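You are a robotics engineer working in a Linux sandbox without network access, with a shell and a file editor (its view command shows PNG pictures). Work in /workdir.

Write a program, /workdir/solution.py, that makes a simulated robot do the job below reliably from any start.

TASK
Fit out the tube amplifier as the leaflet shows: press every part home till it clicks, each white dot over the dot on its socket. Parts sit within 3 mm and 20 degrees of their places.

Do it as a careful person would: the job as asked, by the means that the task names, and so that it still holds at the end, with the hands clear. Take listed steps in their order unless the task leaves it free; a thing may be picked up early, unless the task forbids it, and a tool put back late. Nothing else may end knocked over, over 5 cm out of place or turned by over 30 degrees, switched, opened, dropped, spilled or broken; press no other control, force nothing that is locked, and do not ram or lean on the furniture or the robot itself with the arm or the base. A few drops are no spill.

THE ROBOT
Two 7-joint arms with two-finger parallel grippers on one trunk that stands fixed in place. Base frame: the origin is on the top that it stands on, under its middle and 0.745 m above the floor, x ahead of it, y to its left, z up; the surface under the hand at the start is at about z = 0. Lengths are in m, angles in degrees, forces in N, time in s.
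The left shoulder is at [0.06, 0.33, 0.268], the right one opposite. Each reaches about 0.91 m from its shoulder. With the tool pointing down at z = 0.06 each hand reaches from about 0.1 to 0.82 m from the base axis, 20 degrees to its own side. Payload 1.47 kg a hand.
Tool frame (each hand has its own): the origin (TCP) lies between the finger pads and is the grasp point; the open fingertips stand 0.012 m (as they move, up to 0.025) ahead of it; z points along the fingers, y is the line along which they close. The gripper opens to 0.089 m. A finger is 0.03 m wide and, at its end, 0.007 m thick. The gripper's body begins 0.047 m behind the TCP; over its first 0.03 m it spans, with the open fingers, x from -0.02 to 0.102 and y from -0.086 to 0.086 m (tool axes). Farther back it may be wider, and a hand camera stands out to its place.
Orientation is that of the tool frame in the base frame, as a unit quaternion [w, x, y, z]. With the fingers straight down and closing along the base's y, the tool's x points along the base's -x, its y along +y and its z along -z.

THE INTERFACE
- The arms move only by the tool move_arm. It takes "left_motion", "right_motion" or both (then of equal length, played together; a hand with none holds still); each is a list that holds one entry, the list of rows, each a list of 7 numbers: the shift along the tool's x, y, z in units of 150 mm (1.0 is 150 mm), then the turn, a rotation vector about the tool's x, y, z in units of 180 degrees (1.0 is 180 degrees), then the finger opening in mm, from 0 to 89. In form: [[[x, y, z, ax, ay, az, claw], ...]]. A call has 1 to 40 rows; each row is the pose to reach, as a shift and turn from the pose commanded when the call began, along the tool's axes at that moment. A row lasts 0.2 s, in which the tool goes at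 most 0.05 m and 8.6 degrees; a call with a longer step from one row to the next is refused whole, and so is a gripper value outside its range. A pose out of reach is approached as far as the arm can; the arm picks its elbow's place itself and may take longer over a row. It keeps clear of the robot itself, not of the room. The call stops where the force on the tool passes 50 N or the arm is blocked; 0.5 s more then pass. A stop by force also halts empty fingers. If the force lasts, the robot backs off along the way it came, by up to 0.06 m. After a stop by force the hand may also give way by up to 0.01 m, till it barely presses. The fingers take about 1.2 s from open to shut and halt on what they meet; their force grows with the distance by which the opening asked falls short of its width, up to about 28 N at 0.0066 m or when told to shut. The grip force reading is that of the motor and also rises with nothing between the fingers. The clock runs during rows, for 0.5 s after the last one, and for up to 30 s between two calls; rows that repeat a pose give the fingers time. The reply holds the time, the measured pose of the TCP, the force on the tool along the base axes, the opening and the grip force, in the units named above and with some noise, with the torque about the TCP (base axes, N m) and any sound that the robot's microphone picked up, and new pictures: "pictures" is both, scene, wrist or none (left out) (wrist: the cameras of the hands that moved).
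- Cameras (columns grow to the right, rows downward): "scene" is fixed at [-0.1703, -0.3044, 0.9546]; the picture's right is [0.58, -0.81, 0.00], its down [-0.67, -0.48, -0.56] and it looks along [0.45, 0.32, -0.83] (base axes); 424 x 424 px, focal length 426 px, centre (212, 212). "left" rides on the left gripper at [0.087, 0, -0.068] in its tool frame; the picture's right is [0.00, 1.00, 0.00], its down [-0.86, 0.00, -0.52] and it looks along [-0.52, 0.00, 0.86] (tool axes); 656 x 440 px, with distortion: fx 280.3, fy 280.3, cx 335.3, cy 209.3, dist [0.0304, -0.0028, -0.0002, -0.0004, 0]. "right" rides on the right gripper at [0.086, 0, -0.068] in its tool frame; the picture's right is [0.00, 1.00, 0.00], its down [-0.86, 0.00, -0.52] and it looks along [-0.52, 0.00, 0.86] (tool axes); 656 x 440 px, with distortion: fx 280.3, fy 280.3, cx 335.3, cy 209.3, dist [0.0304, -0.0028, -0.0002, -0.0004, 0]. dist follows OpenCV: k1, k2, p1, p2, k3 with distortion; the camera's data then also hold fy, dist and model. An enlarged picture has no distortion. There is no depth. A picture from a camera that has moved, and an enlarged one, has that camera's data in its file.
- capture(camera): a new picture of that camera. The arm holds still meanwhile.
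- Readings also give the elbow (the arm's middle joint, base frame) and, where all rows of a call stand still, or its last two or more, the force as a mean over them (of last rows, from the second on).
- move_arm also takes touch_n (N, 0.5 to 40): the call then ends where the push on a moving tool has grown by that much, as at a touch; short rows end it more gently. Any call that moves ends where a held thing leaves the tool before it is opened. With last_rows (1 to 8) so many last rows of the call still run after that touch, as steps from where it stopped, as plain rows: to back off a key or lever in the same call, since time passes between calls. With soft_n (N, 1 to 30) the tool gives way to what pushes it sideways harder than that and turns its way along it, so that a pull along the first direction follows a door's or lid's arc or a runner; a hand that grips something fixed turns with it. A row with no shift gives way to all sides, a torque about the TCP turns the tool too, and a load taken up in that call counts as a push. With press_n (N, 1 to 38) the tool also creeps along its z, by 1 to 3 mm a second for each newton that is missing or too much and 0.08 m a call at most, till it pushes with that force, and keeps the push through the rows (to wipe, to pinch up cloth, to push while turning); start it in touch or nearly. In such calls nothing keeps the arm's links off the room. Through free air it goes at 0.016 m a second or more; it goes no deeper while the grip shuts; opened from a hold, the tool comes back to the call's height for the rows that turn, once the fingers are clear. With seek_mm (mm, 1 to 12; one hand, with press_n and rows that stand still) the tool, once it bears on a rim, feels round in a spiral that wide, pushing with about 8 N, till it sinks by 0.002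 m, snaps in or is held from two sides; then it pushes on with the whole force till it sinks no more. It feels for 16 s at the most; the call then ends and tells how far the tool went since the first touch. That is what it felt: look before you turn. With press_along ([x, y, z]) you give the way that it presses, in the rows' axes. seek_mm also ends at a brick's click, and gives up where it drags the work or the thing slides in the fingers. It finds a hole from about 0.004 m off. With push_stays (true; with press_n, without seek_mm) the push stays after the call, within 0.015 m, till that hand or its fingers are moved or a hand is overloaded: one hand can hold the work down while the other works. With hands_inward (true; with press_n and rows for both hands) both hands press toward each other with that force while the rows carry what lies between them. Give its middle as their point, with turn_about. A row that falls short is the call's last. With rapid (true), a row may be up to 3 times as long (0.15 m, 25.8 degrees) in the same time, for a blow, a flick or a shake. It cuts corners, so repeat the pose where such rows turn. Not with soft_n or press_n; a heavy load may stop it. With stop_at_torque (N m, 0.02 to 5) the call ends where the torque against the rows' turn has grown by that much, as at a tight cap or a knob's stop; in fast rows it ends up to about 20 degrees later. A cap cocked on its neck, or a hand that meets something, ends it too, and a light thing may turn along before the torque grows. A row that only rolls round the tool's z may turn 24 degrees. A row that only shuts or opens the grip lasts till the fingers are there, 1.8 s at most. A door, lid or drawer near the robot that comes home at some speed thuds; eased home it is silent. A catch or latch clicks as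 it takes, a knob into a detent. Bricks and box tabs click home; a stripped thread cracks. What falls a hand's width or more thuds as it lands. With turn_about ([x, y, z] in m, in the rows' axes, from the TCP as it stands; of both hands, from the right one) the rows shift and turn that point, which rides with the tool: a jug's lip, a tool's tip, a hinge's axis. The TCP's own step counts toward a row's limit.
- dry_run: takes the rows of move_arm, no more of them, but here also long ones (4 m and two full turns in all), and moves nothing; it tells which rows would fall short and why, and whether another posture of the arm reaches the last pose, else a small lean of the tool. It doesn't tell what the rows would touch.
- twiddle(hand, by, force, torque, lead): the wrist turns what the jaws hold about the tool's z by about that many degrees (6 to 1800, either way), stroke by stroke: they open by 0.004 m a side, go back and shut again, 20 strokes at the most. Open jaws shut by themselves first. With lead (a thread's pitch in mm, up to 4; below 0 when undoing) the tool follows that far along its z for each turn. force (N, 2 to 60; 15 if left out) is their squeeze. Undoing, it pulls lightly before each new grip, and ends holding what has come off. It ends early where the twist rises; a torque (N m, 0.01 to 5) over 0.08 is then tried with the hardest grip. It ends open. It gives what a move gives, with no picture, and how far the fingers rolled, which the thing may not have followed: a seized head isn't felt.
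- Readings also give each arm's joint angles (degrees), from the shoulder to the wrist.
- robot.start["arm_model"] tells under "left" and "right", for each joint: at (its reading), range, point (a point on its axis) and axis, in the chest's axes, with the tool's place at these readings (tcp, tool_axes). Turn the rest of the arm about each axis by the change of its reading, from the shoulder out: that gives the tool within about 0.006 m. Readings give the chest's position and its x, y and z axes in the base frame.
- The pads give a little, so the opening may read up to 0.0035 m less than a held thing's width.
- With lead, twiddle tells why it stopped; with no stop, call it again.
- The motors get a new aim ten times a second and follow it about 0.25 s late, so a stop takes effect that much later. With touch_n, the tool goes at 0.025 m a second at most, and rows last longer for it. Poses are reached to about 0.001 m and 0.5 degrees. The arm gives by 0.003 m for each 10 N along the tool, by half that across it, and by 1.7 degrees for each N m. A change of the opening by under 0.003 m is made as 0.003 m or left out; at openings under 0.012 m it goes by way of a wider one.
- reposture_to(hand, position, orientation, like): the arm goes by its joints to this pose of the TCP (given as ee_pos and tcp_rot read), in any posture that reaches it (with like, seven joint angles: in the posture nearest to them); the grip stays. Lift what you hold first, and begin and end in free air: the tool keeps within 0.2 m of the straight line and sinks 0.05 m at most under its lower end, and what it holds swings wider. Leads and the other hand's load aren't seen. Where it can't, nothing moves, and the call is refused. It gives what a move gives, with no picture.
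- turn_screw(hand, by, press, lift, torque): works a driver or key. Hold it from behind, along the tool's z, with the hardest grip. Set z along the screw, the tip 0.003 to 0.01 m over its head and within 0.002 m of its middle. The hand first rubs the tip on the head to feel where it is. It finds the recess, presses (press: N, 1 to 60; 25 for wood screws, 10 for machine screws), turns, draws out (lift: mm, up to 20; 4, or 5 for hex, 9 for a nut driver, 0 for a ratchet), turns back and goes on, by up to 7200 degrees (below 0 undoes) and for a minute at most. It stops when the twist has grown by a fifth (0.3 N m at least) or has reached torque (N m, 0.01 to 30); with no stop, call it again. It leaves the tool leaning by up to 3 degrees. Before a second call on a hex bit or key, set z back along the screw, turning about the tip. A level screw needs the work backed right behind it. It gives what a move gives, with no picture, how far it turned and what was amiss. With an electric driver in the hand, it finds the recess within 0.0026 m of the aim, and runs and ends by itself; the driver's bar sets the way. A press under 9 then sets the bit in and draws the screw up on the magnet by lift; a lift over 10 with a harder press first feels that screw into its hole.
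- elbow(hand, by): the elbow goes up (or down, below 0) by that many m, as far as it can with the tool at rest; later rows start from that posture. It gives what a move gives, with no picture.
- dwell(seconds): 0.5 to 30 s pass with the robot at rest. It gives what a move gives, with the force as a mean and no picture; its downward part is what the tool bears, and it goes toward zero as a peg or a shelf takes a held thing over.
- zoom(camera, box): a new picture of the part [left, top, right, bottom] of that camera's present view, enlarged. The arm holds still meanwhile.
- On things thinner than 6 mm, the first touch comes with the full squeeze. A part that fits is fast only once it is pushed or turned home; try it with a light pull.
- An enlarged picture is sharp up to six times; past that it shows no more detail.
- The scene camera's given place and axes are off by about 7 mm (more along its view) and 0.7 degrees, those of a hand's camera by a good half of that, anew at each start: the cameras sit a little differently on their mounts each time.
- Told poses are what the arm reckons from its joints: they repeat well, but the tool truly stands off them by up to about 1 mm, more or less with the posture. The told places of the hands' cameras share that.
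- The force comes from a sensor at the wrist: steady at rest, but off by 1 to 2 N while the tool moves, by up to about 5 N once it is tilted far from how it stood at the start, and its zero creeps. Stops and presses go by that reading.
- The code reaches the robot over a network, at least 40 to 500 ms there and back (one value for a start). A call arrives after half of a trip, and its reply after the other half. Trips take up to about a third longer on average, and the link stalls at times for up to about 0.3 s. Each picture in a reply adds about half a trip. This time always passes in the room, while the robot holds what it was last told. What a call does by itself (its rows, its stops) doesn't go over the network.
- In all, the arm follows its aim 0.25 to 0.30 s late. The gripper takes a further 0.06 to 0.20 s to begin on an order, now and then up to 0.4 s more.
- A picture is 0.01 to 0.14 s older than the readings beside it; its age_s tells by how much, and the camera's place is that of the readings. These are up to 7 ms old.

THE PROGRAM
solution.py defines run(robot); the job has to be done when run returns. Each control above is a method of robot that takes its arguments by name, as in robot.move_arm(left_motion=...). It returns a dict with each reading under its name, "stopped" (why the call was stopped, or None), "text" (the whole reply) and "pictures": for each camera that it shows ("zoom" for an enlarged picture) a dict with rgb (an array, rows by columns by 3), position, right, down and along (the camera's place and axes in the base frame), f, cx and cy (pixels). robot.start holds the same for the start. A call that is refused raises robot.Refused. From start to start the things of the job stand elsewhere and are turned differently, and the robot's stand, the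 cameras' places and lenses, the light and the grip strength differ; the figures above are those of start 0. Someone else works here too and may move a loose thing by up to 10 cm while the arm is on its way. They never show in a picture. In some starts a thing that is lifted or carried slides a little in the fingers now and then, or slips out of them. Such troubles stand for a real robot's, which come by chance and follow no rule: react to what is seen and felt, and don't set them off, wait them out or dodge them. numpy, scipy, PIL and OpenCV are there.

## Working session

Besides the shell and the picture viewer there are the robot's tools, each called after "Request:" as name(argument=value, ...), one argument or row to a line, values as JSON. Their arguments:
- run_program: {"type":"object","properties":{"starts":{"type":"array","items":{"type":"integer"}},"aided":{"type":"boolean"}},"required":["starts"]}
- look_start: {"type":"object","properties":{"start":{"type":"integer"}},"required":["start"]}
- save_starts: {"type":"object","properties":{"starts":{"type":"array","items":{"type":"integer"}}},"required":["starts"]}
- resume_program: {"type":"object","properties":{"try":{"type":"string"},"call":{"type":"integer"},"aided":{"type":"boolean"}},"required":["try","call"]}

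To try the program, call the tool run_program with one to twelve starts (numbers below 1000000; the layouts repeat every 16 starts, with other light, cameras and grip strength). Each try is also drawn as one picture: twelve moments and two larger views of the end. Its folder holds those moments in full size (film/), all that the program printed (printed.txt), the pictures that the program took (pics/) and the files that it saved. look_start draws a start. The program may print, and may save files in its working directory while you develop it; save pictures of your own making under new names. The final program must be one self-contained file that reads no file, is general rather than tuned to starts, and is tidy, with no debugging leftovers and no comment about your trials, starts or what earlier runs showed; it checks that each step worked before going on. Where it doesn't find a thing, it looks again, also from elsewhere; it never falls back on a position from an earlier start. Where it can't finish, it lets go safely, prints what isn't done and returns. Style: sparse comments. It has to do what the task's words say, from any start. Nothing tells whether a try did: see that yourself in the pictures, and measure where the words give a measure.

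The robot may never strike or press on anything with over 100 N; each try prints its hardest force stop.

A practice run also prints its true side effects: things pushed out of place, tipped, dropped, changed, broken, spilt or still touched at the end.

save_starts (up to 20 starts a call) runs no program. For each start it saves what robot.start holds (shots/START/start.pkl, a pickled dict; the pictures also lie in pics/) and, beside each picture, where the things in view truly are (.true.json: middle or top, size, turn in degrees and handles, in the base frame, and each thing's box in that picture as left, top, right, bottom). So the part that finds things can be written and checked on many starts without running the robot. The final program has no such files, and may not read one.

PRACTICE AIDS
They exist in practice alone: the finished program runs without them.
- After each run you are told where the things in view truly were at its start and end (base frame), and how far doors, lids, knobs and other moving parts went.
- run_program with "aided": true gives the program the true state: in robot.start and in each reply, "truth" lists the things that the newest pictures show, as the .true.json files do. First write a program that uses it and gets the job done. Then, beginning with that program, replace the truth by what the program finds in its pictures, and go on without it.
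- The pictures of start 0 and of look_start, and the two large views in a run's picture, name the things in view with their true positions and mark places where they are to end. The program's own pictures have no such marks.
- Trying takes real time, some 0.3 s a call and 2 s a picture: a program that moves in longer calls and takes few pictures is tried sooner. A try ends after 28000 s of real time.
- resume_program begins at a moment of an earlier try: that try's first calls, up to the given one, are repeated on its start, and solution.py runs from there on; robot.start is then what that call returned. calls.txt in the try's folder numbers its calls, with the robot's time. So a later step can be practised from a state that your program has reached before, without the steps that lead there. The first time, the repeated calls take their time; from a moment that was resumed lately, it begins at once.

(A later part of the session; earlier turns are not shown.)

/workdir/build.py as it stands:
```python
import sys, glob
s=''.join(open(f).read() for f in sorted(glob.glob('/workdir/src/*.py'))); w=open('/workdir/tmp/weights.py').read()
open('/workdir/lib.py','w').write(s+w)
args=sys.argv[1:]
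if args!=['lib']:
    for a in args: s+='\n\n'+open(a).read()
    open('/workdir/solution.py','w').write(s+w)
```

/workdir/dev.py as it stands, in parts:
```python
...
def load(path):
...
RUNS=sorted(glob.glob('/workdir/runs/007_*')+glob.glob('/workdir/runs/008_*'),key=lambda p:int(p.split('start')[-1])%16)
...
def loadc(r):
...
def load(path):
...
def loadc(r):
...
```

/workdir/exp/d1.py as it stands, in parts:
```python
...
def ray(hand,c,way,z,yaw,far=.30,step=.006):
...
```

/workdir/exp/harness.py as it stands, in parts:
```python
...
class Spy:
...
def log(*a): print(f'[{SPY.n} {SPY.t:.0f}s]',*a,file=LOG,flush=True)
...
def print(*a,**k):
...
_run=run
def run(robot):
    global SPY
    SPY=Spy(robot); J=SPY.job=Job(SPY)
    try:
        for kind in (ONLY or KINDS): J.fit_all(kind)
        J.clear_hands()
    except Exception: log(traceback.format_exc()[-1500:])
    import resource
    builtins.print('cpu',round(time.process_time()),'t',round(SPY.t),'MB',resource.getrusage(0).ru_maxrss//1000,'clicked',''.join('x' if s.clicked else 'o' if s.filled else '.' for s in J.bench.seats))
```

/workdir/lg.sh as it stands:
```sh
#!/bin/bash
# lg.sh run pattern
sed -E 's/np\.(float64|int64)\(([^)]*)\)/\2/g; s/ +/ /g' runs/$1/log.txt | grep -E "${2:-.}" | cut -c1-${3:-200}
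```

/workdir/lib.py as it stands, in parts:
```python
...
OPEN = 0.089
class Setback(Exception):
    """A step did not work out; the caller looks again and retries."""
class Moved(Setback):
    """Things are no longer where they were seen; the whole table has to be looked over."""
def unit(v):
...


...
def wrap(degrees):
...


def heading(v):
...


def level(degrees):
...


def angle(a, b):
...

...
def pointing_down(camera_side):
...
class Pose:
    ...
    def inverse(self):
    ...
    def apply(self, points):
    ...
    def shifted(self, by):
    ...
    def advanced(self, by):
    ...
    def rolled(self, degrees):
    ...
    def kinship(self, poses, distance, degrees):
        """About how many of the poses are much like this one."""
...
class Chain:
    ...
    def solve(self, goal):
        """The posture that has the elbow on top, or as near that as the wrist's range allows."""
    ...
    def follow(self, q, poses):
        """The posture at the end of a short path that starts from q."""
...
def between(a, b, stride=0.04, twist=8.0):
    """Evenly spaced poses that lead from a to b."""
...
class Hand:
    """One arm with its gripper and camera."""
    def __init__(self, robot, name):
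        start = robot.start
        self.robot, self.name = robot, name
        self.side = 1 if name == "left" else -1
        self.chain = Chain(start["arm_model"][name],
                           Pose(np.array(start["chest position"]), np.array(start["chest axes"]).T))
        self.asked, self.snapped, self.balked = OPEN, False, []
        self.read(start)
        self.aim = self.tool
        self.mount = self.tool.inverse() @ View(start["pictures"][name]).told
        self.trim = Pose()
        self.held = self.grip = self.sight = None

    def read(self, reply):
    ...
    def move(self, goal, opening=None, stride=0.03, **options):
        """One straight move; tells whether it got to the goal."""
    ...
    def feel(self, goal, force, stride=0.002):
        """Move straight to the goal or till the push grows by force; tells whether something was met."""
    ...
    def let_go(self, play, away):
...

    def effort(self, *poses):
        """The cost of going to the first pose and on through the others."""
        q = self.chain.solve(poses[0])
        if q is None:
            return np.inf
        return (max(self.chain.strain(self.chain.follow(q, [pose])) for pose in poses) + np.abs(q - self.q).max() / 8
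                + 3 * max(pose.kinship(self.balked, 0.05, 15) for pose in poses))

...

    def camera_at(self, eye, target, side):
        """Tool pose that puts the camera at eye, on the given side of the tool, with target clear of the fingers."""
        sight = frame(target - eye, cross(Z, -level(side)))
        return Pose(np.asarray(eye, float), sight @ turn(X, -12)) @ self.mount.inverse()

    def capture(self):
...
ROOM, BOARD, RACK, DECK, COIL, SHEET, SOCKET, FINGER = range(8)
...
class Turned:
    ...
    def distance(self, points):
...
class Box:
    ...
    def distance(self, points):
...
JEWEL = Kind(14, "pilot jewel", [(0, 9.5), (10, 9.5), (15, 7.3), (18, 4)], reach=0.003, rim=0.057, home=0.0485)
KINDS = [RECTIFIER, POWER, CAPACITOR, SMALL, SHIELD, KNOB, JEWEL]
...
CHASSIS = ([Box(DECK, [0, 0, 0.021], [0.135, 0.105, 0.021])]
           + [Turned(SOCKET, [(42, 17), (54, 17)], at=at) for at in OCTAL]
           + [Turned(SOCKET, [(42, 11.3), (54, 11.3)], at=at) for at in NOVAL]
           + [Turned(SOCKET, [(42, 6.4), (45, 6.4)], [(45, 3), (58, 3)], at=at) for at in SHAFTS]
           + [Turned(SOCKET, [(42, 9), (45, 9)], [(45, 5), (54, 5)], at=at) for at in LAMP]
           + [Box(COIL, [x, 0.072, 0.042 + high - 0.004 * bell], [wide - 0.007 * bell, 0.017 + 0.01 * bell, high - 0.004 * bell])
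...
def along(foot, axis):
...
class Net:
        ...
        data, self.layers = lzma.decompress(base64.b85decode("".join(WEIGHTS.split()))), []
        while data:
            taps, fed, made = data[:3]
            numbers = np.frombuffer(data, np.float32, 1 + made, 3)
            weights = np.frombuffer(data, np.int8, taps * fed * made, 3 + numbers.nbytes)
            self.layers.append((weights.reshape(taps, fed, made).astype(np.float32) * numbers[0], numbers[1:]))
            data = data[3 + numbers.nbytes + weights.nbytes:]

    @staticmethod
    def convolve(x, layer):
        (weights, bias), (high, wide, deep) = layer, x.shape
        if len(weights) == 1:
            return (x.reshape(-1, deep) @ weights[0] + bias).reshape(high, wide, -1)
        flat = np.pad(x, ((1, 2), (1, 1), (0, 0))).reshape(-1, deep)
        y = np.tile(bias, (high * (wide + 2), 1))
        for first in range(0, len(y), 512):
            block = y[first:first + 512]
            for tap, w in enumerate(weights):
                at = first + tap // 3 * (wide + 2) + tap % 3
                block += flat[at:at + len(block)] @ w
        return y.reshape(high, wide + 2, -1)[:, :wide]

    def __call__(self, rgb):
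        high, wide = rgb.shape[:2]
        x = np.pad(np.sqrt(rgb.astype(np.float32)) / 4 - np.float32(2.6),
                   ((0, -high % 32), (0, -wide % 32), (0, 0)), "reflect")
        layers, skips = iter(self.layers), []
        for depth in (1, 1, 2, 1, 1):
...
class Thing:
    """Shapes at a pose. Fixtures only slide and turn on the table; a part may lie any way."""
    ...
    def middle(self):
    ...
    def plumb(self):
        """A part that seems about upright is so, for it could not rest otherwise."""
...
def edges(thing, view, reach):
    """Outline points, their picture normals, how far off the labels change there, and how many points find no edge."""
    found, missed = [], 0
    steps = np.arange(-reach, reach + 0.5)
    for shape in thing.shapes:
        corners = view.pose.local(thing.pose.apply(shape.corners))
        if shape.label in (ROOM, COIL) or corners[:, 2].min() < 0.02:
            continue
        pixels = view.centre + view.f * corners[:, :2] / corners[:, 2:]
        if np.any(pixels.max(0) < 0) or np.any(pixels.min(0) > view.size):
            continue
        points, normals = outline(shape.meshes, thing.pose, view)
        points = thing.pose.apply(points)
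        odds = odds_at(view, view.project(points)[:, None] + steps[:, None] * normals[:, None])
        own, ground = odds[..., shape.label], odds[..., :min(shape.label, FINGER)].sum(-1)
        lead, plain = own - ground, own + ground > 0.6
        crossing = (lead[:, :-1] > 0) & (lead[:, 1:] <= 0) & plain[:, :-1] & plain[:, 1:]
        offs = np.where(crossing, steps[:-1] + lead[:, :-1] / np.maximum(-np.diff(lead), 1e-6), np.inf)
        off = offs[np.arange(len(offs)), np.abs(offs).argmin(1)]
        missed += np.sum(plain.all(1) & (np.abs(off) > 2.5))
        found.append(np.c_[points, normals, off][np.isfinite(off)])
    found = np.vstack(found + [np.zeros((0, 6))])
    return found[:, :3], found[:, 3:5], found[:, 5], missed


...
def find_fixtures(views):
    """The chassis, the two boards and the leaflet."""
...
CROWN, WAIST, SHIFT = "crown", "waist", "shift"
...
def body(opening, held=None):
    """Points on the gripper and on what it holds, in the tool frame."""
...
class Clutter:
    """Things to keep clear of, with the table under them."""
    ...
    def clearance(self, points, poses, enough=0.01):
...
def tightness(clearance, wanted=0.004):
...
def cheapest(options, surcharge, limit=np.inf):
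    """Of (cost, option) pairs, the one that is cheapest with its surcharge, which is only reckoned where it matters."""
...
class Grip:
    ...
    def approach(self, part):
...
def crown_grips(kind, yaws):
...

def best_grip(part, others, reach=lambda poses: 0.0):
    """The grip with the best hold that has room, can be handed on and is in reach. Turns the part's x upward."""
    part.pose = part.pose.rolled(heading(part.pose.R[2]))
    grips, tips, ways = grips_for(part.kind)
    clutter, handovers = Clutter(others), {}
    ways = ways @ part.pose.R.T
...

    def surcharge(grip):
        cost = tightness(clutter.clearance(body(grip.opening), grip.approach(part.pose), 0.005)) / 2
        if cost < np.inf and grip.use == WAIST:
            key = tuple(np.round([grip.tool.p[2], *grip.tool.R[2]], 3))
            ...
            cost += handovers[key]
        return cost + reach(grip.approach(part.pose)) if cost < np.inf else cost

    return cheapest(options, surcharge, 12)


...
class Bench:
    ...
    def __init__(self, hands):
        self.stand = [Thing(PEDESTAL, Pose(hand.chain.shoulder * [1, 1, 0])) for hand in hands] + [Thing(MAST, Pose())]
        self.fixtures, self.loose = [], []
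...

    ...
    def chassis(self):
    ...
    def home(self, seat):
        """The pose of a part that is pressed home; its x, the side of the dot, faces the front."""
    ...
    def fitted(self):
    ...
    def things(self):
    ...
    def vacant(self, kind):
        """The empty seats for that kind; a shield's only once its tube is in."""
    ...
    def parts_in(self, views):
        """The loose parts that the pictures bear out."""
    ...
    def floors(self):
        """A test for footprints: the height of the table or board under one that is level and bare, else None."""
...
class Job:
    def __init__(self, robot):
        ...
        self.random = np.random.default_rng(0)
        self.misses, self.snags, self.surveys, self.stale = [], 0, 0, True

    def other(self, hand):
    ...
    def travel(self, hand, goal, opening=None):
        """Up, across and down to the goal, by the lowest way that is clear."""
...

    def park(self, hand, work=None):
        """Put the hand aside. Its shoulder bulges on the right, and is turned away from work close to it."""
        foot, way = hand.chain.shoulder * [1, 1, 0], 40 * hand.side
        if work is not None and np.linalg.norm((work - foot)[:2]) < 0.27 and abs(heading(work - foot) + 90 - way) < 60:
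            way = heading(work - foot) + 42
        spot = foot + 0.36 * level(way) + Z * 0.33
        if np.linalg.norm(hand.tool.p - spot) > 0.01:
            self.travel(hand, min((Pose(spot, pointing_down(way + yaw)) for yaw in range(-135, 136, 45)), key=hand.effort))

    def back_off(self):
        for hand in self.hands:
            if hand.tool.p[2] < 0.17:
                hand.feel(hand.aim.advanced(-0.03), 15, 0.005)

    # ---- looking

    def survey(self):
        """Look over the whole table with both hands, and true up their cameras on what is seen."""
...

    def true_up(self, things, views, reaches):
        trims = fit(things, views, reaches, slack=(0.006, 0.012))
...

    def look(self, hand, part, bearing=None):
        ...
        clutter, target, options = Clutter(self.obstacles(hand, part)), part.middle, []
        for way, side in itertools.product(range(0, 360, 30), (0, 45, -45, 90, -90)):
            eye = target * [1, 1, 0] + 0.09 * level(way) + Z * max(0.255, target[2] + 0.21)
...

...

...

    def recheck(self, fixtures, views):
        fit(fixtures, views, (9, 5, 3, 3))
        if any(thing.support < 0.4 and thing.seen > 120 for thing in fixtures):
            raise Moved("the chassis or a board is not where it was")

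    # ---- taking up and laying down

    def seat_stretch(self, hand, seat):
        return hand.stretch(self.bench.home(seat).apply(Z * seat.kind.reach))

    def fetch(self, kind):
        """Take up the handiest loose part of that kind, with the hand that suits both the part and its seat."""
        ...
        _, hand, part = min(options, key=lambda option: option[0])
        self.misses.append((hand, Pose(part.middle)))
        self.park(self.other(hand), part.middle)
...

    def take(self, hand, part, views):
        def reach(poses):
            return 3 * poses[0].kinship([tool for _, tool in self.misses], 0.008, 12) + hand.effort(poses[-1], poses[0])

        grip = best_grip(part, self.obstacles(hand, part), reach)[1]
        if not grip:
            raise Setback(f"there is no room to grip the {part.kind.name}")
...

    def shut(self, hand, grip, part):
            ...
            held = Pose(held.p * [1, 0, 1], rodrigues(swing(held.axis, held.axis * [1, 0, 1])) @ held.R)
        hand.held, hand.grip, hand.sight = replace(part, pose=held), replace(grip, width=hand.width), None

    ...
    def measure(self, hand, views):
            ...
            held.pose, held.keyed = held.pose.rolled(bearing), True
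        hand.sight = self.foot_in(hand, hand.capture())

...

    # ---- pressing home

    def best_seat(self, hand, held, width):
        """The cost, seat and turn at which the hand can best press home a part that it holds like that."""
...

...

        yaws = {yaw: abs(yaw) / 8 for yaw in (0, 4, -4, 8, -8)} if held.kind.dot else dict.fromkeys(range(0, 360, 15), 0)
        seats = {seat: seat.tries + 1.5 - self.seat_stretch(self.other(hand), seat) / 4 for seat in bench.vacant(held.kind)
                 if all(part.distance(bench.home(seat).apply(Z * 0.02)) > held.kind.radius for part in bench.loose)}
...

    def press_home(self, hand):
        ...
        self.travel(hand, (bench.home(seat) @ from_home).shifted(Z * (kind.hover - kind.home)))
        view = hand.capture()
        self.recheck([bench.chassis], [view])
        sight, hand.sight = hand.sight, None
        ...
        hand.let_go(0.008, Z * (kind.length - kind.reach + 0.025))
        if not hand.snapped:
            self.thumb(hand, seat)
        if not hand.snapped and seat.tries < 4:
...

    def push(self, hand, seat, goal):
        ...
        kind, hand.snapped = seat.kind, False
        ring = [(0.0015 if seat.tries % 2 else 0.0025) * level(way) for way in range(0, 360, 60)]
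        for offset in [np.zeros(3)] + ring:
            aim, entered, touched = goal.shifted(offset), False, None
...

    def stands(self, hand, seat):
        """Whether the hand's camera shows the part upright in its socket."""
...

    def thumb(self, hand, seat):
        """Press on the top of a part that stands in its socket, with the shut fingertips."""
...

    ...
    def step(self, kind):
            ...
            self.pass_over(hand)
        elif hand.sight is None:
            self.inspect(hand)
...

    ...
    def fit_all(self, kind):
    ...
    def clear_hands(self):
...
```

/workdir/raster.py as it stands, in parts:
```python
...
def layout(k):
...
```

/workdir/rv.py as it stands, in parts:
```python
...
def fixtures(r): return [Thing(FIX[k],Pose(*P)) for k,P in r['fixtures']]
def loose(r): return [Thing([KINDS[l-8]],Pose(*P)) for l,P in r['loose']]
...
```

```bash
cd /workdir && python3 - <<'E'
s=open('exp/d1.py').read(); s=s[:s.index('def run')]
s+='''def run(robot):
    global SPY
    SPY=Spy(robot); J=SPY.job=Job(SPY); L,R=J.hands
    try:
        log([np.round(h.chain.axes,2).tolist() for h in J.hands])
        for A,B,g in ((R,L,-1),(L,R,1)):
            c=A.chain.shoulder*[1,1,0]; B.balked.clear(); J.park(B); J.park(A)
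            for hd in ((5,-15,-45,-85,-125) if g<0 else (0,)):
                J.travel(A,Pose(c+level(hd)*.42+Z*.36,pointing_down(hd))); log(A.name,hd,np.degrees(A.q))
                for dy in (0,90,-90):
                    J.travel(B,Pose(np.array([.27,.05*g,.22]),pointing_down(-15*g+dy)))
                    log(dy,[(-g*way-hd,[ray(B,c,-g*way,z,-15*g+dy)[:4] for z in (.07,.2,.3)]) for way in (25,50,77)])
    except Exception: log(traceback.format_exc())
'''
open('exp/d2.py','w').write(s)
E
python3 build.py exp/harness.py exp/d2.py
```

```text
(no output)
```

Request:
run_program(
  starts=[0],
  aided=true,
)

```text
start 0: the program ran to its end; ended at 149 s after 190 calls; force stops 0; side effects: none; picture: runs/028_start0/film.png
truly, at the start (base frame, m): tube amplifier chassis middle [0.297, 0.159, 0.059], turned 177.0 degrees; black power tube middle [0.42, 0.554, 0.06], turned -82.0 degrees; black power tube middle [0.37, 0.578, 0.024], turned 15.0 degrees; black power tube middle [0.42, 0.422, 0.06], turned -60.0 degrees; black power tube middle [0.263, 0.341, 0.026], turned -132.0 degrees; brown rectifier tube middle [0.266, 0.47, 0.029], turned 137.0 degrees; blue capacitor middle [0.276, 0.557, 0.026], turned 54.0 degrees; blue capacitor middle [0.36, 0.291, 0.016], turned -73.0 degrees; small radio tube middle [0.347, -0.285, 0.02], turned -171.0 degrees; tube shield middle [0.331, -0.05, 0.024], turned -7.0 degrees; small radio tube middle [0.367, -0.119, 0.021], turned 121.0 degrees; tube shield middle [0.464, -0.132, 0.024], turned 8.0 degrees; small radio tube middle [0.285, -0.13, 0.021], turned 150.0 degrees; tube shield middle [0.572, -0.269, 0.014], turned 2.0 degrees; amplifier knob middle [0.22, -0.156, 0.019],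 turned -129.0 degrees; amplifier knob middle [0.271, -0.028, 0.019], turned -24.0 degrees
truly, at the end (base frame, m): tube amplifier chassis middle [0.297, 0.159, 0.059], turned 177.0 degrees; black power tube middle [0.42, 0.554, 0.06], turned -82.0 degrees; black power tube middle [0.37, 0.578, 0.024], turned 15.0 degrees; black power tube middle [0.42, 0.422, 0.06], turned -60.0 degrees; black power tube middle [0.263, 0.341, 0.026], turned -132.0 degrees; brown rectifier tube middle [0.266, 0.47, 0.029], turned 137.0 degrees; blue capacitor middle [0.276, 0.557, 0.026], turned 54.0 degrees; blue capacitor middle [0.36, 0.291, 0.016], turned -73.0 degrees; small radio tube middle [0.347, -0.285, 0.02], turned -171.0 degrees; tube shield middle [0.331, -0.05, 0.024], turned -7.0 degrees; small radio tube middle [0.367, -0.119, 0.021], turned 121.0 degrees; tube shield middle [0.464, -0.132, 0.024], turned 8.0 degrees; small radio tube middle [0.285, -0.13, 0.021], turned 150.0 degrees; tube shield middle [0.572, -0.269, 0.014], turned 2.0 degrees; amplifier knob middle [0.22, -0.156, 0.019], turned -129.0 degrees; amplifier knob middle [0.271, -0.028, 0.019], turned -24.0 degrees
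```

```bash
cd /workdir && ./lg.sh 028_start0 . 200 | tr -d "'"; cat tmp/net6.log | tail -2
```

```text
[0 0s] [[[0.0, 0.0, -1.0], [0.88, 0.48, 0.0], [0.24, -0.43, -0.87], [0.64, 0.74, -0.2], [-0.75, 0.66, 0.06], [0.66, 0.75, -0.0], [0.0, 0.0, 1.0]], [[0.0, 0.0, 1.0], [-0.88, 0.48, 0.0], [-0.26, -0.47, 
[3 10s] right 5 [ 3.7 -11. 1.2 107. 0.3 84. 0. ]
[13 15s] 0 [(20, [120[, 120, 174]), (45, [120, 138, 138]), (72, [162, 168, 162])]
[23 21s] 90 [(20, [150[, 156, 174]), (45, [132, 180, 168]), (72, [162, 168, 168])]
[33 28s] -90 [(20, [150[, 156, 174]), (45, [132, 180, 168]), (72, [162, 174, 168])]
[34 34s] right -15 [-14.4 -11. -0.3 107. -0.1 84. 0.1]
[44 37s] 0 [(40, [126[, 138, 132]), (65, [150, 174, 162]), (92, [174, 198, 192])]
[54 42s] 90 [(40, [150, 168, 162]), (65, [156, 198, 186]), (92, [174, 192, 174])]
[64 50s] -90 [(40, [150[, 168, 162]), (65, [162, 198, 186]), (92, [174, 216, 198])]
[65 55s] right -45 [-43.5 -11. -1.5 107. 0.1 84.1 0.2]
[75 58s] 0 [(70, [168, 180, 162]), (95, [174, 192, 174]), (122, [162, 198, 198])]
[85 64s] 90 [(70, [174, 210, 198]), (95, [174, 186, 198]), (122, [156, 180, 186])]
[95 72s] -90 [(70, [168, 210, 198]), (95, [174, 186, 198]), (122, [162, 228, 216])]
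[96 77s] right -85 [-81.7 -11.3 -3. 107.2 -0.5 84.1 0.4]
[106 80s] 0 [(110, [174, 192, 180]), (135, [156, 168, 168]), (162, [132[, 156, 186])]
[116 86s] 90 [(110, [168, 204, 216]), (135, [156, 162, 168]), (162, [132, 138, 156])]
[126 94s] -90 [(110, [174, 204, 216]), (135, [156, 180, 174]), (162, [150[, 174, 210])]
[127 99s] right -125 [-120.8 -11.3 -3.8 107.3 -0.8 84. 0.5]
[137 102s] 0 [(150, [144, 156, 168]), (175, [114, 132, 156]), (202, [132[, 126, 138])]
[147 108s] 90 [(150, [150[, 156, 192]), (175, [114, 132, 138]), (202, [120, 120, 138])]
[157 115s] -90 [(150, [150[, 162, 192]), (175, [120[, 138, 168]), (202, [150[, 144, 162])]
[160 128s] left 0 [ -0.5 -11. 0.5 107. 0. 84. 0. ]
[170 132s] 0 [(-25, [120[, 126, 150]), (-50, [132, 150, 144]), (-77, [168, 174, 168])]
[180 138s] 90 [(-25, [150[, 162, 150]), (-50, [144, 186, 174]), (-77, [168, 174, 168])]
[190 146s] -90 [(-25, [150[, 156, 150]), (-50, [132, 186, 174]), (-77, [168, 174, 168])]
1500 [0.6672 0.126  0.1304 0.0812] 196
2000 [0.6563 0.1254 0.1309 0.0723] 263
```

```bash
cd /workdir && python3 - <<'E'
def sub(f,a,b):
    s=open(f).read(); assert s.count(a)==1,(f,a,s.count(a)); open(f,'w').write(s.replace(a,b))
B='src/b_arm.py'; G='src/g_job.py'; D='src/d_sight.py'; E='src/e_grips.py'
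sub(B,"""        self.asked, self.snapped, self.balked = OPEN, False, []
""","""        self.base = self.chain.shoulder * [1, 1, 0]
        self.asked, self.snapped, self.balked = OPEN, False, []
""")
sub(B,"        self.held = self.grip = self.sight = None\n","        self.held = self.grip = None\n        self.inspected = False\n")
s=open(B).read(); a=s.index("    def effort("); b=s.index("    def camera_at")
s=s[:a]+'''    def crowding(self, pose):
        """The cost of having the wrist or the camera near the other arm's shoulder."""
        spine = pose.apply([[0, 0, -0.06], [0, 0, -0.18], [0, 0, -0.3], [0.065, 0, -0.08]])
        room = np.linalg.norm((spine - self.base * [1, -1, 1])[:, :2], axis=1).min()
        return 5 * (max(0, 0.21 - room) / 0.08) ** 2 if room > 0.12 else np.inf

    def effort(self, *poses):
        """The cost of going to the first pose and on through the others."""
        q = self.chain.solve(poses[0])
        if q is None:
            return np.inf
        return np.abs(q - self.q).max() / 8 + max(self.chain.strain(self.chain.follow(q, [pose])) + self.crowding(pose)
                                                  + 3 * pose.kinship(self.balked, 0.05, 15) for pose in poses)

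    def stretch(self, point):
        """The cost of working at that point from above; 8 where the hand cannot."""
        way = (point - self.base)[:2]
        pose = Pose(point, pointing_down(heading(point - self.base * [1, -1, 1])))
        strain = self.chain.strain(self.chain.solve(Pose(point, pointing_down(heading(way)))))
        return min(8.0, strain + self.crowding(pose) + 2 * max(0, np.linalg.norm(way) - 0.45))

'''+s[b:]
open(B,'w').write(s)
sub('src/f_bench.py',"Pose(hand.chain.shoulder * [1, 1, 0])","Pose(hand.base)")
sub(D,"odds[..., :min(shape.label, FINGER)].sum(-1)","odds[..., :FINGER if thing.kind else min(shape.label, COIL)].sum(-1)")
sub(E,"def best_grip(part, others, reach=lambda poses: 0.0):","def best_grip(part, others, reach, limit=14):")
sub(E,"""        cost = tightness(clutter.clearance(body(grip.opening), grip.approach(part.pose), 0.005)) / 2
""","""        cost = reach(grip)
        if cost < np.inf:
            cost += tightness(clutter.clearance(body(grip.opening), grip.approach(part.pose), 0.005)) / 2
""")
sub(E,"""        return cost + reach(grip.approach(part.pose)) if cost < np.inf else cost

    return cheapest(options, surcharge, 12)""","""        return cost

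    return cheapest(options, surcharge, limit)""")
s=open(G).read()
def cut(a,b,new):
    global s
    i=s.index(a); j=s.index(b,i); s=s[:i]+new+s[j:]
cut("    def park(","    def back_off",'''    def park(self, hand, work=None):
        """Put the hand aside. Its shoulder bulges to one side, which is turned away from work close to it."""
        way = 40
        if work is not None and np.linalg.norm((work - hand.base)[:2]) < 0.26:
            toward = heading(work - hand.base) * hand.side
            way = min(toward + 38, 40) if toward > -52 else toward + 178
        spot = hand.base + 0.37 * level(way * hand.side) + Z * 0.34
        if np.linalg.norm(hand.tool.p - spot) > 0.02:
            if np.linalg.norm((self.other(hand).tool.p - hand.base)[:2]) < 0.26 and hand.tool.p[2] > 0.3:
                self.park(self.other(hand))
            yaws = way * hand.side + np.arange(-135, 136, 45)
            self.travel(hand, min((Pose(spot, pointing_down(yaw)) for yaw in yaws), key=hand.effort))

''')
cut("    def survey(","    def true_up",'''    def sweep(self):
        """Pictures of the whole table, from other places each time."""
        views, height = [], (0.35, 0.31, 0.39)[self.sweeps % 3]
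        scatter = 0.035 if self.sweeps else 0.0
        self.sweeps += 1
        for hand in sorted(self.hands, key=lambda hand: hand.tool.p[1] * hand.side):
            self.park(self.other(hand))
            for x, y, side in ((0.30, 0.64, 60), (0.50, 0.58, 20), (0.50, 0.36, 0), (0.44, 0.14, 0), (0.36, -0.04, -45),
                               (0.25, 0.0, -90), (0.25, 0.18, -80), (0.28, 0.38, -30), (0.22, 0.54, 60)):
                eye = np.array([x, y * hand.side, height]) + self.random.uniform(-scatter, scatter, 3) * [1, 1, 0]
                with contextlib.suppress(Setback):
                    self.travel(hand, hand.camera_at(eye, eye - Z, side * hand.side), None if hand.held else OPEN)
                    views.append(hand.capture())
        return views

    def survey(self):
        """Find everything on the table, and true up the cameras on it. Looks a second time if a part is missing."""
        bench, views = self.bench, []
        for _ in range(2):
            views += self.sweep()
            bench.fixtures = find_fixtures(views)
            self.true_up(bench.fixtures, views, (16, 10, 6, 4))
            bench.loose = bench.parts_in(views)
            self.true_up(bench.fixtures + bench.loose, views, (5, 3, 3))
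            for part in bench.loose:
                part.plumb()
            present = [part.kind for part in bench.loose + [hand.held for hand in self.hands if hand.held]]
            wanted = [seat.kind for seat in bench.seats if not seat.filled]
            if all(present.count(kind) >= wanted.count(kind) for kind in KINDS):
                break
        self.stale, self.wary = False, False

''')
cut("        for way, side in itertools.product(range(0, 360, 30)","        def surcharge",'''        for way, side, aside in itertools.product(range(0, 360, 30), (0, 45, -45, 90, -90), (0.09, 0.14)):
            eye = target * [1, 1, 0] + aside * level(way) + Z * max(0.255, target[2] + 0.21)
            cost = abs(side) / 150 + abs(abs(part.pose.axis @ level(way)) - 0.7) / 2 + 10 * (aside - 0.09)
            apart = 100 if bearing is None else abs(wrap(way - bearing))
            if apart > 50:
                options.append((cost + abs(apart - 100) / 40, (way, eye, hand.camera_at(eye, target, way + side))))

''')
cut("    def recheck(","    # ---- taking",'''    def recheck(self, fixtures, views):
        """Follow small shifts of the fixtures. A big one calls for a survey, unless there has just been one."""
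        for thing in fixtures:
            seen = replace(thing)
            fit([seen], views, (9, 5, 3, 3))
            if seen.support > 0.5:
                thing.pose = seen.pose
            elif seen.support < 0.35 and seen.seen > 150 and self.wary:
                raise Moved("the chassis or a board is not where it was")

''')
cut("    def fetch(","        self.misses.append((hand, Pose(part.middle)))",'''    def choose_grip(self, hand, part, limit=14):
        """The best grip for that hand and its cost, given which hand would then press the part home."""
        serving = {use: min(self.seat_stretch(presser, seat) for seat in self.bench.vacant(part.kind))
                   for use, presser in ((CROWN, hand), (WAIST, self.other(hand)))}
        serving[SHIFT], efforts = min(serving.values()), {}

        def reach(grip):
            tool = part.pose @ grip.tool
            key = tuple(np.round(np.r_[tool.p / 0.02, 7 * tool.R.ravel()]))
            if key not in efforts:
                efforts[key] = hand.effort(tool.advanced(-0.06), tool, tool.shifted(Z * 0.2))
            return efforts[key] + serving[grip.use] + 3 * tool.kinship([miss for _, miss in self.misses], 0.008, 12)

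        return best_grip(part, [thing for thing in self.bench.things() if thing is not part], reach, limit)

    def fetch(self, kind):
        """Take up the handiest loose part of that kind, with the hand that suits both the part and its seat."""
        bench, best, choice, self.snags = self.bench, 25, None, 0
        pairs = [(hand, part) for hand in self.hands for part in bench.loose if part.kind is kind]
        for hand, part in sorted(pairs, key=lambda pair: pair[0].stretch(pair[1].middle)):
            cost = sum((1 + (who is hand) / 2) * (np.linalg.norm(tool.p - part.middle) < 0.07) for who, tool in self.misses)
            cost -= 3 * (bench.chassis.distance(part.middle - Z * 0.03) < 0 and part.middle[2] > 0.045)
            cost += min(self.choose_grip(hand, part, min(14, best - cost))[0], np.inf)
            if cost < best:
                best, choice = cost, (hand, part)
        if not choice:
            raise Moved(f"no loose {kind.name} is in sight")
        hand, part = choice
''')
s=s.replace("min(self.choose_grip(hand, part, min(14, best - cost))[0], np.inf)","self.choose_grip(hand, part, min(14, best - cost))[0]")
cut("        def reach(poses):","        if not grip:","        grip = self.choose_grip(hand, part)[1]\n")
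s=s.replace("""        self.misses, self.snags, self.surveys, self.stale = [], 0, 0, True""","""        self.misses, self.snags, self.sweeps = [], 0, 0
        self.stale, self.wary = True, False""")
s=s.replace("hand.held, hand.grip, hand.sight = replace(part, pose=held), replace(grip, width=hand.width), None","hand.held, hand.grip = replace(part, pose=held), replace(grip, width=hand.width)\n        hand.inspected, self.wary = False, True")
cut("        hand.sight = self.foot_in","    # ---- pressing","        hand.inspected = True\n\n")
cut("        view = hand.capture()\n        self.recheck([bench","        if not hand.snapped:\n            self.thumb",'''        self.recheck([bench.chassis], [hand.capture()])
        goal, grip, hand.inspected = bench.home(seat) @ from_home, hand.grip, False
        self.push(hand, seat, goal)
        if not hand.snapped and not self.caught(hand):
            raise Setback(f"the {kind.name} is not in its socket")
        hand.let_go(0.008, Z * (kind.length - kind.reach + 0.025))
''')
s=s.replace("""        ring = [(0.0015 if seat.tries % 2 else 0.0025) * level(way) for way in range(0, 360, 60)]
        for offset in [np.zeros(3)] + ring:""","""        ring = [(0.0015 if seat.tries % 2 else 0.0025) * level(way) for way in range(0, 360, 60)]
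        for offset in [np.zeros(3)] + ring * (seat.tries > 1):""")
cut("    def stands(","    def thumb",'''    @staticmethod
    def caught(hand):
        """Whether the socket holds the part from both sides."""
        here = hand.aim
        for way in (1, -1):
            met = hand.feel(here.shifted(way * 0.006 * here.R[:, 1]), 3, 0.001)
            hand.move(here)
            if not met:
                return False
        return True

''')
s=s.replace("elif hand.sight is None:","elif not hand.inspected:").replace("seat.tries + 1.5 - self.seat_stretch","seat.tries + 2 - self.seat_stretch")
open(G,'w').write(s)
E
grep -n "limit" src/e_grips.py; cat > fake.py <<'E'
"""kinematic stand-in: python3 fake.py layouts..."""
import sys, time, traceback; sys.path.insert(0,'/workdir')
from raster import layout, loadc, RUNS
from lib import *; import lib, pickle
np.set_printoptions(precision=2,suppress=True,linewidth=170)
class R: Refused=KeyboardInterrupt
def play(k,verbose):
    rb=R(); rb.start=pickle.load(open(f'/workdir/shots/{k}/start.pkl','rb')); J=Job(rb); fx,parts=layout(k); out=[]
    def survey(): J.sweep(); J.stale=False; out.append('SURVEY')
    J.bench.fixtures=[Thing(CHASSIS,loadc(RUNS[k])['C'])]+[Thing(s,P) for s,P in fx]; J.bench.loose=[Thing([kd],P) for kd,P in parts]
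    J.survey=survey; J.recheck=J.confirm=lambda *a:0; J.bench.update=lambda *a:0
    def measure(h,v): h.inspected=True; h.held.keyed=True; h.held.pose=h.held.pose if not h.held.kind.dot or getattr(h.held,'r',0) else h.held.pose.rolled(0); h.held.r=1
    J.measure=measure
    def push(h,seat,goal):
        h.move(goal); h.snapped=True; out.append(f'>{h.name[0]}{J.best_seat(h,h.held,h.width)[0]:.1f}')
    J.push=push
    for n in ('pass_over','set_down'):
        def g(*a,f=getattr(J,n),n=n): out.append(n[:3]); return f(*a)
        setattr(J,n,g)
    sh=J.shut
    def shut(h,grip,part):
        h.fake=grip.width-.0005
        if part in J.bench.loose: out.append(f'| {part.kind.name[:3]} {h.name[0]}{grip.use[0].upper()}{J.choose_grip(h,part)[0]:.1f}'+(f'@{angle(h.tool.axis,-Z):.0f}' if angle(h.tool.axis,-Z)>20 else ''))
        sh(h,grip,part)
    J.shut=shut
    sd=J.set_down
    def set_down(h):
        n=len(J.bench.loose); sd(h); p=J.bench.loose[-1]; out.append(f't{p.tilt:.0f}')
        up=not p.kind.waists and p.tilt<45 or p.tilt<10; low=.01 if J.bench.floors()(p.middle[None]+.05*X)!=0 else 0
        a=Z if up else unit(p.pose.axis*[1,1,0]); m=p.middle*[1,1,0]+Z*(.01+(p.kind.length/2 if up else p.kind.radius)); p.pose=along(m-a*p.kind.length/2,a)
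    J.set_down=set_down
    def hm(h,goal,opening=None,stride=.03,**o):
        q=h.chain.follow(h.q,between(h.aim,goal))
        if q is None or h.chain.strain(q)==np.inf: out.append('!short'); return False
        h.q=q; h.aim=h.tool=goal
        if opening is not None: h.asked=opening; h.width=opening or getattr(h,'fake',0)
        return True
    def sw(h,goal,posture): h.q=posture; h.aim=h.tool=goal; return True
    Hand.move=hm; Hand.swing_to=sw; Hand.capture=lambda h:V(); lib.print=lambda s:out.append('**'+s[9:])
    def fit(things,*a,**k):
        for t in things: t.matched=t.seen=100
    lib.fit=fit; t=time.process_time()
    try:
        for kind in KINDS: J.fit_all(kind)
        J.clear_hands()
    except Exception: out.append(traceback.format_exc()[-600:])
    print(k,sum(s.filled for s in J.bench.seats),f'cpu {time.process_time()-t:.0f}',' '.join(out)[:1100],flush=True)
class V:
    def within(s,p): return s
    def project(s,p): return np.zeros(2)
for k in map(int,sys.argv[1:]): play(k,0)
E
export OMP_NUM_THREADS=1; python3 build.py lib; timeout 500 python3 fake.py 0 4
```

```text
66:def cheapest(options, surcharge, limit=np.inf):
68:    best, choice = limit, None
171:def best_grip(part, others, reach, limit=14):
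195:    return cheapest(options, surcharge, limit)
0 16 cpu 106 SURVEY | rec lW1.4 pas >r3.1 | pow lC0.1 >l2.7 | pow lC0.1 >l2.0 | pow lW0.9 pas >r2.0 | pow rW1.2 pas >l3.0 | cap lW1.2 pas >r1.9 | cap lW3.0 pas >r3.0 | sma rW1.3 pas >l2.0 | sma rW1.4 pas >l2.2 | sma rW2.9 pas >l3.1 | shi rW0.8 pas >l2.0 | shi rW1.2 pas >l2.1 | shi rW1.6 pas >l3.1 | kno lC0.1 >l1.9 | kno lC0.1 >l2.9 | kno rS4.5 set t0 | kno rC0.4 >r1.2 | pil lS7.3 set t0 | pil lS7.3 set t0 | pil lS7.3 set t0 | pil lS7.3 set t0 | pil lS7.3 set t0 | pil lS7.3 set t0 | pil lS7.3 set t0 | pil lS7.3 set t0 | pil lS7.3 set t0 | pil lS7.3 set t0 | pil lS7.3 set t0 | pil lS7.3 set t0 | pil lS7.3 set t0 | pil lS7.3 set t0 | pil lS7.3 set t0 | pil lS7.3 set t0 | pil lS7.3 set t0 | pil lS7.3 set t0 | pil lS7.3 set t0 | pil lS7.3 set t0 | pil lS7.3 set t0 | pil lS7.3 set t0 | pil lS7.3 set t0
4 16 cpu 216 SURVEY | rec lW3.5@22 pas >r3.0 | pow lC0.1 >l2.0 | pow lC0.1 >l2.4 | pow lW1.3 pas >r2.0 | pow lW0.9 pas >r3.0 | cap lW1.0 pas >r1.9 | cap lW4.1@26 pas >r3.0 | sma rW1.1 pas >l2.3 | sma lW1.5 pas >r1.2 | sma lS5.5 set t90 | sma lW1.2 pas >r3.0 | shi rW0.8 pas >l2.2 | shi rW1.3 pas >l3.2 | shi lW1.7 pas >r1.2 | kno lC1.7 >l3.2 | kno lS5.0@27 set t20 | kno rC0.7 >r2.9 | kno rS7.3@30 set t0 | kno rC2.6 >r6.7 | pil lS9.2 set t0 | pil rC4.5 set t0 | pil rC4.5 set t0 | pil rC4.5 set t0 | pil rC4.5 set t0 | pil rC4.5 set t0 | pil rC4.5 set t0 | pil rC4.5 set t0 | pil rC4.5 set t0 | pil rC4.5 set t0 | pil rC4.5 set t0 | pil rC4.5 set t0 | pil rC4.5 set t0 | pil rC4.5 set t0 | pil rC4.5 set t0 | pil rC4.5 set t0
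```

```bash
cd /workdir && export OMP_NUM_THREADS=1; cat > tmp/a.py <<'E'
import sys; sys.path.insert(0,'/workdir')
from raster import layout, loadc, RUNS
from lib import *; import pickle
np.set_printoptions(precision=3,suppress=True,linewidth=170)
class R: pass
for k in range(16):
    rb=R(); rb.start=pickle.load(open(f'/workdir/shots/{k}/start.pkl','rb')); J=Job(rb); fx,parts=layout(k); B=J.bench
    B.fixtures=[Thing(CHASSIS,loadc(RUNS[k])['C'])]+[Thing(s,P) for s,P in fx]
    print(k,B.chassis.pose.p[:2],round(heading(B.chassis.pose.R[:,0])),end=' ')
    for s in B.seats:
        c=[J.seat_stretch(h,s) for h in J.hands]; p=B.home(s).p
        if min(c)>.8: print(s.kind.name[:3],np.round(c,1),'d',[round(1000*np.linalg.norm((p-h.base)[:2])) for h in J.hands][0],'way',round(heading(p-J.hands[0].base)),end='; ')
    s=B.seats[-1]
    for t in B.seats[:-1]: t.filled=True
    g=next(crown_grips(JEWEL,[0])); print([round(J.best_seat(h,Thing([JEWEL],g.tool.inverse()),g.width)[0],1) for h in J.hands],[P.p[:2] for kd,P in parts if kd is JEWEL])
E
python3 tmp/a.py; tail -1 tmp/net6.log
```

```text
0 [0.297 0.159] 177 cap [8.  1.1] d 177 way -43; pil [8.  2.7] d 154 way -31; [inf, np.float64(2.8)] [array([0.197, 0.48 ])]
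1 [0.282 0.137] -91 [np.float64(2.1), np.float64(2.1)] [array([0.173, 0.507])]
2 [ 0.315 -0.05 ] -90 [np.float64(2.1), np.float64(2.6)] [array([0.204, 0.235])]
3 [0.309 0.107] 8 [np.float64(2.1), np.float64(2.5)] [array([0.135, 0.415])]
4 [0.21  0.125] -174 cap [8.  0.9] d 177 way -78; kno [8.  2.5] d 155 way -56; pil [8.  4.5] d 136 way -77; [inf, inf] [array([0.151, 0.478])]
5 [0.295 0.148] -92 [np.float64(2.1), np.float64(2.1)] [array([0.152, 0.475])]
6 [0.283 0.054] -92 [np.float64(2.1), np.float64(2.1)] [array([0.192, 0.334])]
7 [0.238 0.006] -89 [np.float64(2.1), np.float64(2.6)] [array([0.204, 0.291])]
8 [ 0.206 -0.033] 180 [np.float64(2.6), np.float64(2.3)] [array([0.214, 0.329])]
9 [0.315 0.15 ] -90 [np.float64(2.1), np.float64(2.1)] [array([0.263, 0.395])]
10 [ 0.251 -0.005] -92 [np.float64(2.1), np.float64(2.2)] [array([0.182, 0.378])]
11 [0.236 0.108] 2 [np.float64(2.2), np.float64(2.6)] [array([0.214, 0.531])]
12 [0.265 0.1  ] -90 [np.float64(2.1), np.float64(2.1)] [array([0.128, 0.416])]
13 [0.332 0.12 ] 175 [inf, np.float64(0.4)] [array([0.237, 0.451])]
14 [0.322 0.045] 2 [np.float64(2.2), np.float64(2.5)] [array([0.267, 0.326])]
15 [ 0.254 -0.047] -156 [np.float64(2.1), np.float64(2.4)] [array([0.158, 0.194])]
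4500 [0.6688 0.1243 0.1278 0.0761] 744
```

```bash
cd /workdir && export OMP_NUM_THREADS=1; cat > tmp/a.py <<'E'
import sys; sys.path.insert(0,'/workdir')
from raster import layout, loadc, RUNS
from lib import *; import pickle
np.set_printoptions(precision=3,suppress=True,linewidth=170)
class R: pass
k=4
rb=R(); rb.start=pickle.load(open(f'/workdir/shots/{k}/start.pkl','rb')); J=Job(rb); fx,parts=layout(k); B=J.bench
B.fixtures=[Thing(CHASSIS,loadc(RUNS[k])['C'])]+[Thing(s,P) for s,P in fx]; s=B.seats[-1]; h=J.hands[1]
for t in B.seats[:-1]: t.filled=True
g=next(crown_grips(JEWEL,[0])); print(B.home(s).p)
for yaw in range(0,360,10):
    goal=B.home(s).rolled(yaw)@g.tool; way=[goal.shifted(Z*u) for u in (.001,.012,.026,.044,.07)]
    c=[Clutter(t).clearance(body(g.width+.008),way[:1] if t is not B.stand else way,.02) for t in (B.stand,B.fitted(),B.fixtures)]
    q=h.chain.solve(goal)
    if c[1]>-.003: print(yaw,round(heading(goal.R[:,0])),np.round(c,3),round(h.crowding(goal),1),round(h.chain.strain(q),1),np.degrees(q).round())
E
python3 tmp/a.py
```

```text
[0.092 0.198 0.049]
0 96 [-0.043  0.009  0.009] inf 0.0 [ 87.  23.   0. 114.   0.  43. -10.]
10 106 [-0.042  0.008  0.009] inf 0.0 [ 87.  23.   0. 114.   0.  43. -20.]
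20 116 [-0.045  0.008  0.007] inf 0.0 [ 87.  23.   0. 114.   0.  43. -30.]
30 126 [-0.038  0.005  0.004] inf 0.0 [ 87.  23.   0. 114.   0.  43. -40.]
40 136 [-0.024  0.001  0.   ] inf 0.0 [ 87.  23.   0. 114.   0.  43. -50.]
140 -124 [-0.008  0.001  0.   ] 4.3 0.0 [  87.   23.    0.  114.    0.   43. -150.]
150 -114 [-0.007  0.005  0.004] 4.3 0.1 [  87.   23.    0.  114.    0.   43. -160.]
160 -104 [-0.002 -0.001  0.007] 4.3 0.4 [  83.   23.    4.  114.   -2.   43. -168.]
320 56 [-0.008  0.001  0.   ] inf 0.0 [ 87.  23.   0. 114.   0.  43.  30.]
330 66 [-0.017  0.005  0.004] inf 0.0 [ 87.  23.   0. 114.   0.  43.  20.]
340 76 [-0.033  0.007  0.007] inf 0.0 [ 87.  23.   0. 114.   0.  43.  10.]
350 86 [-0.043  0.008  0.009] inf 0.0 [ 87.  23.   0. 114.   0.  43.   0.]
```

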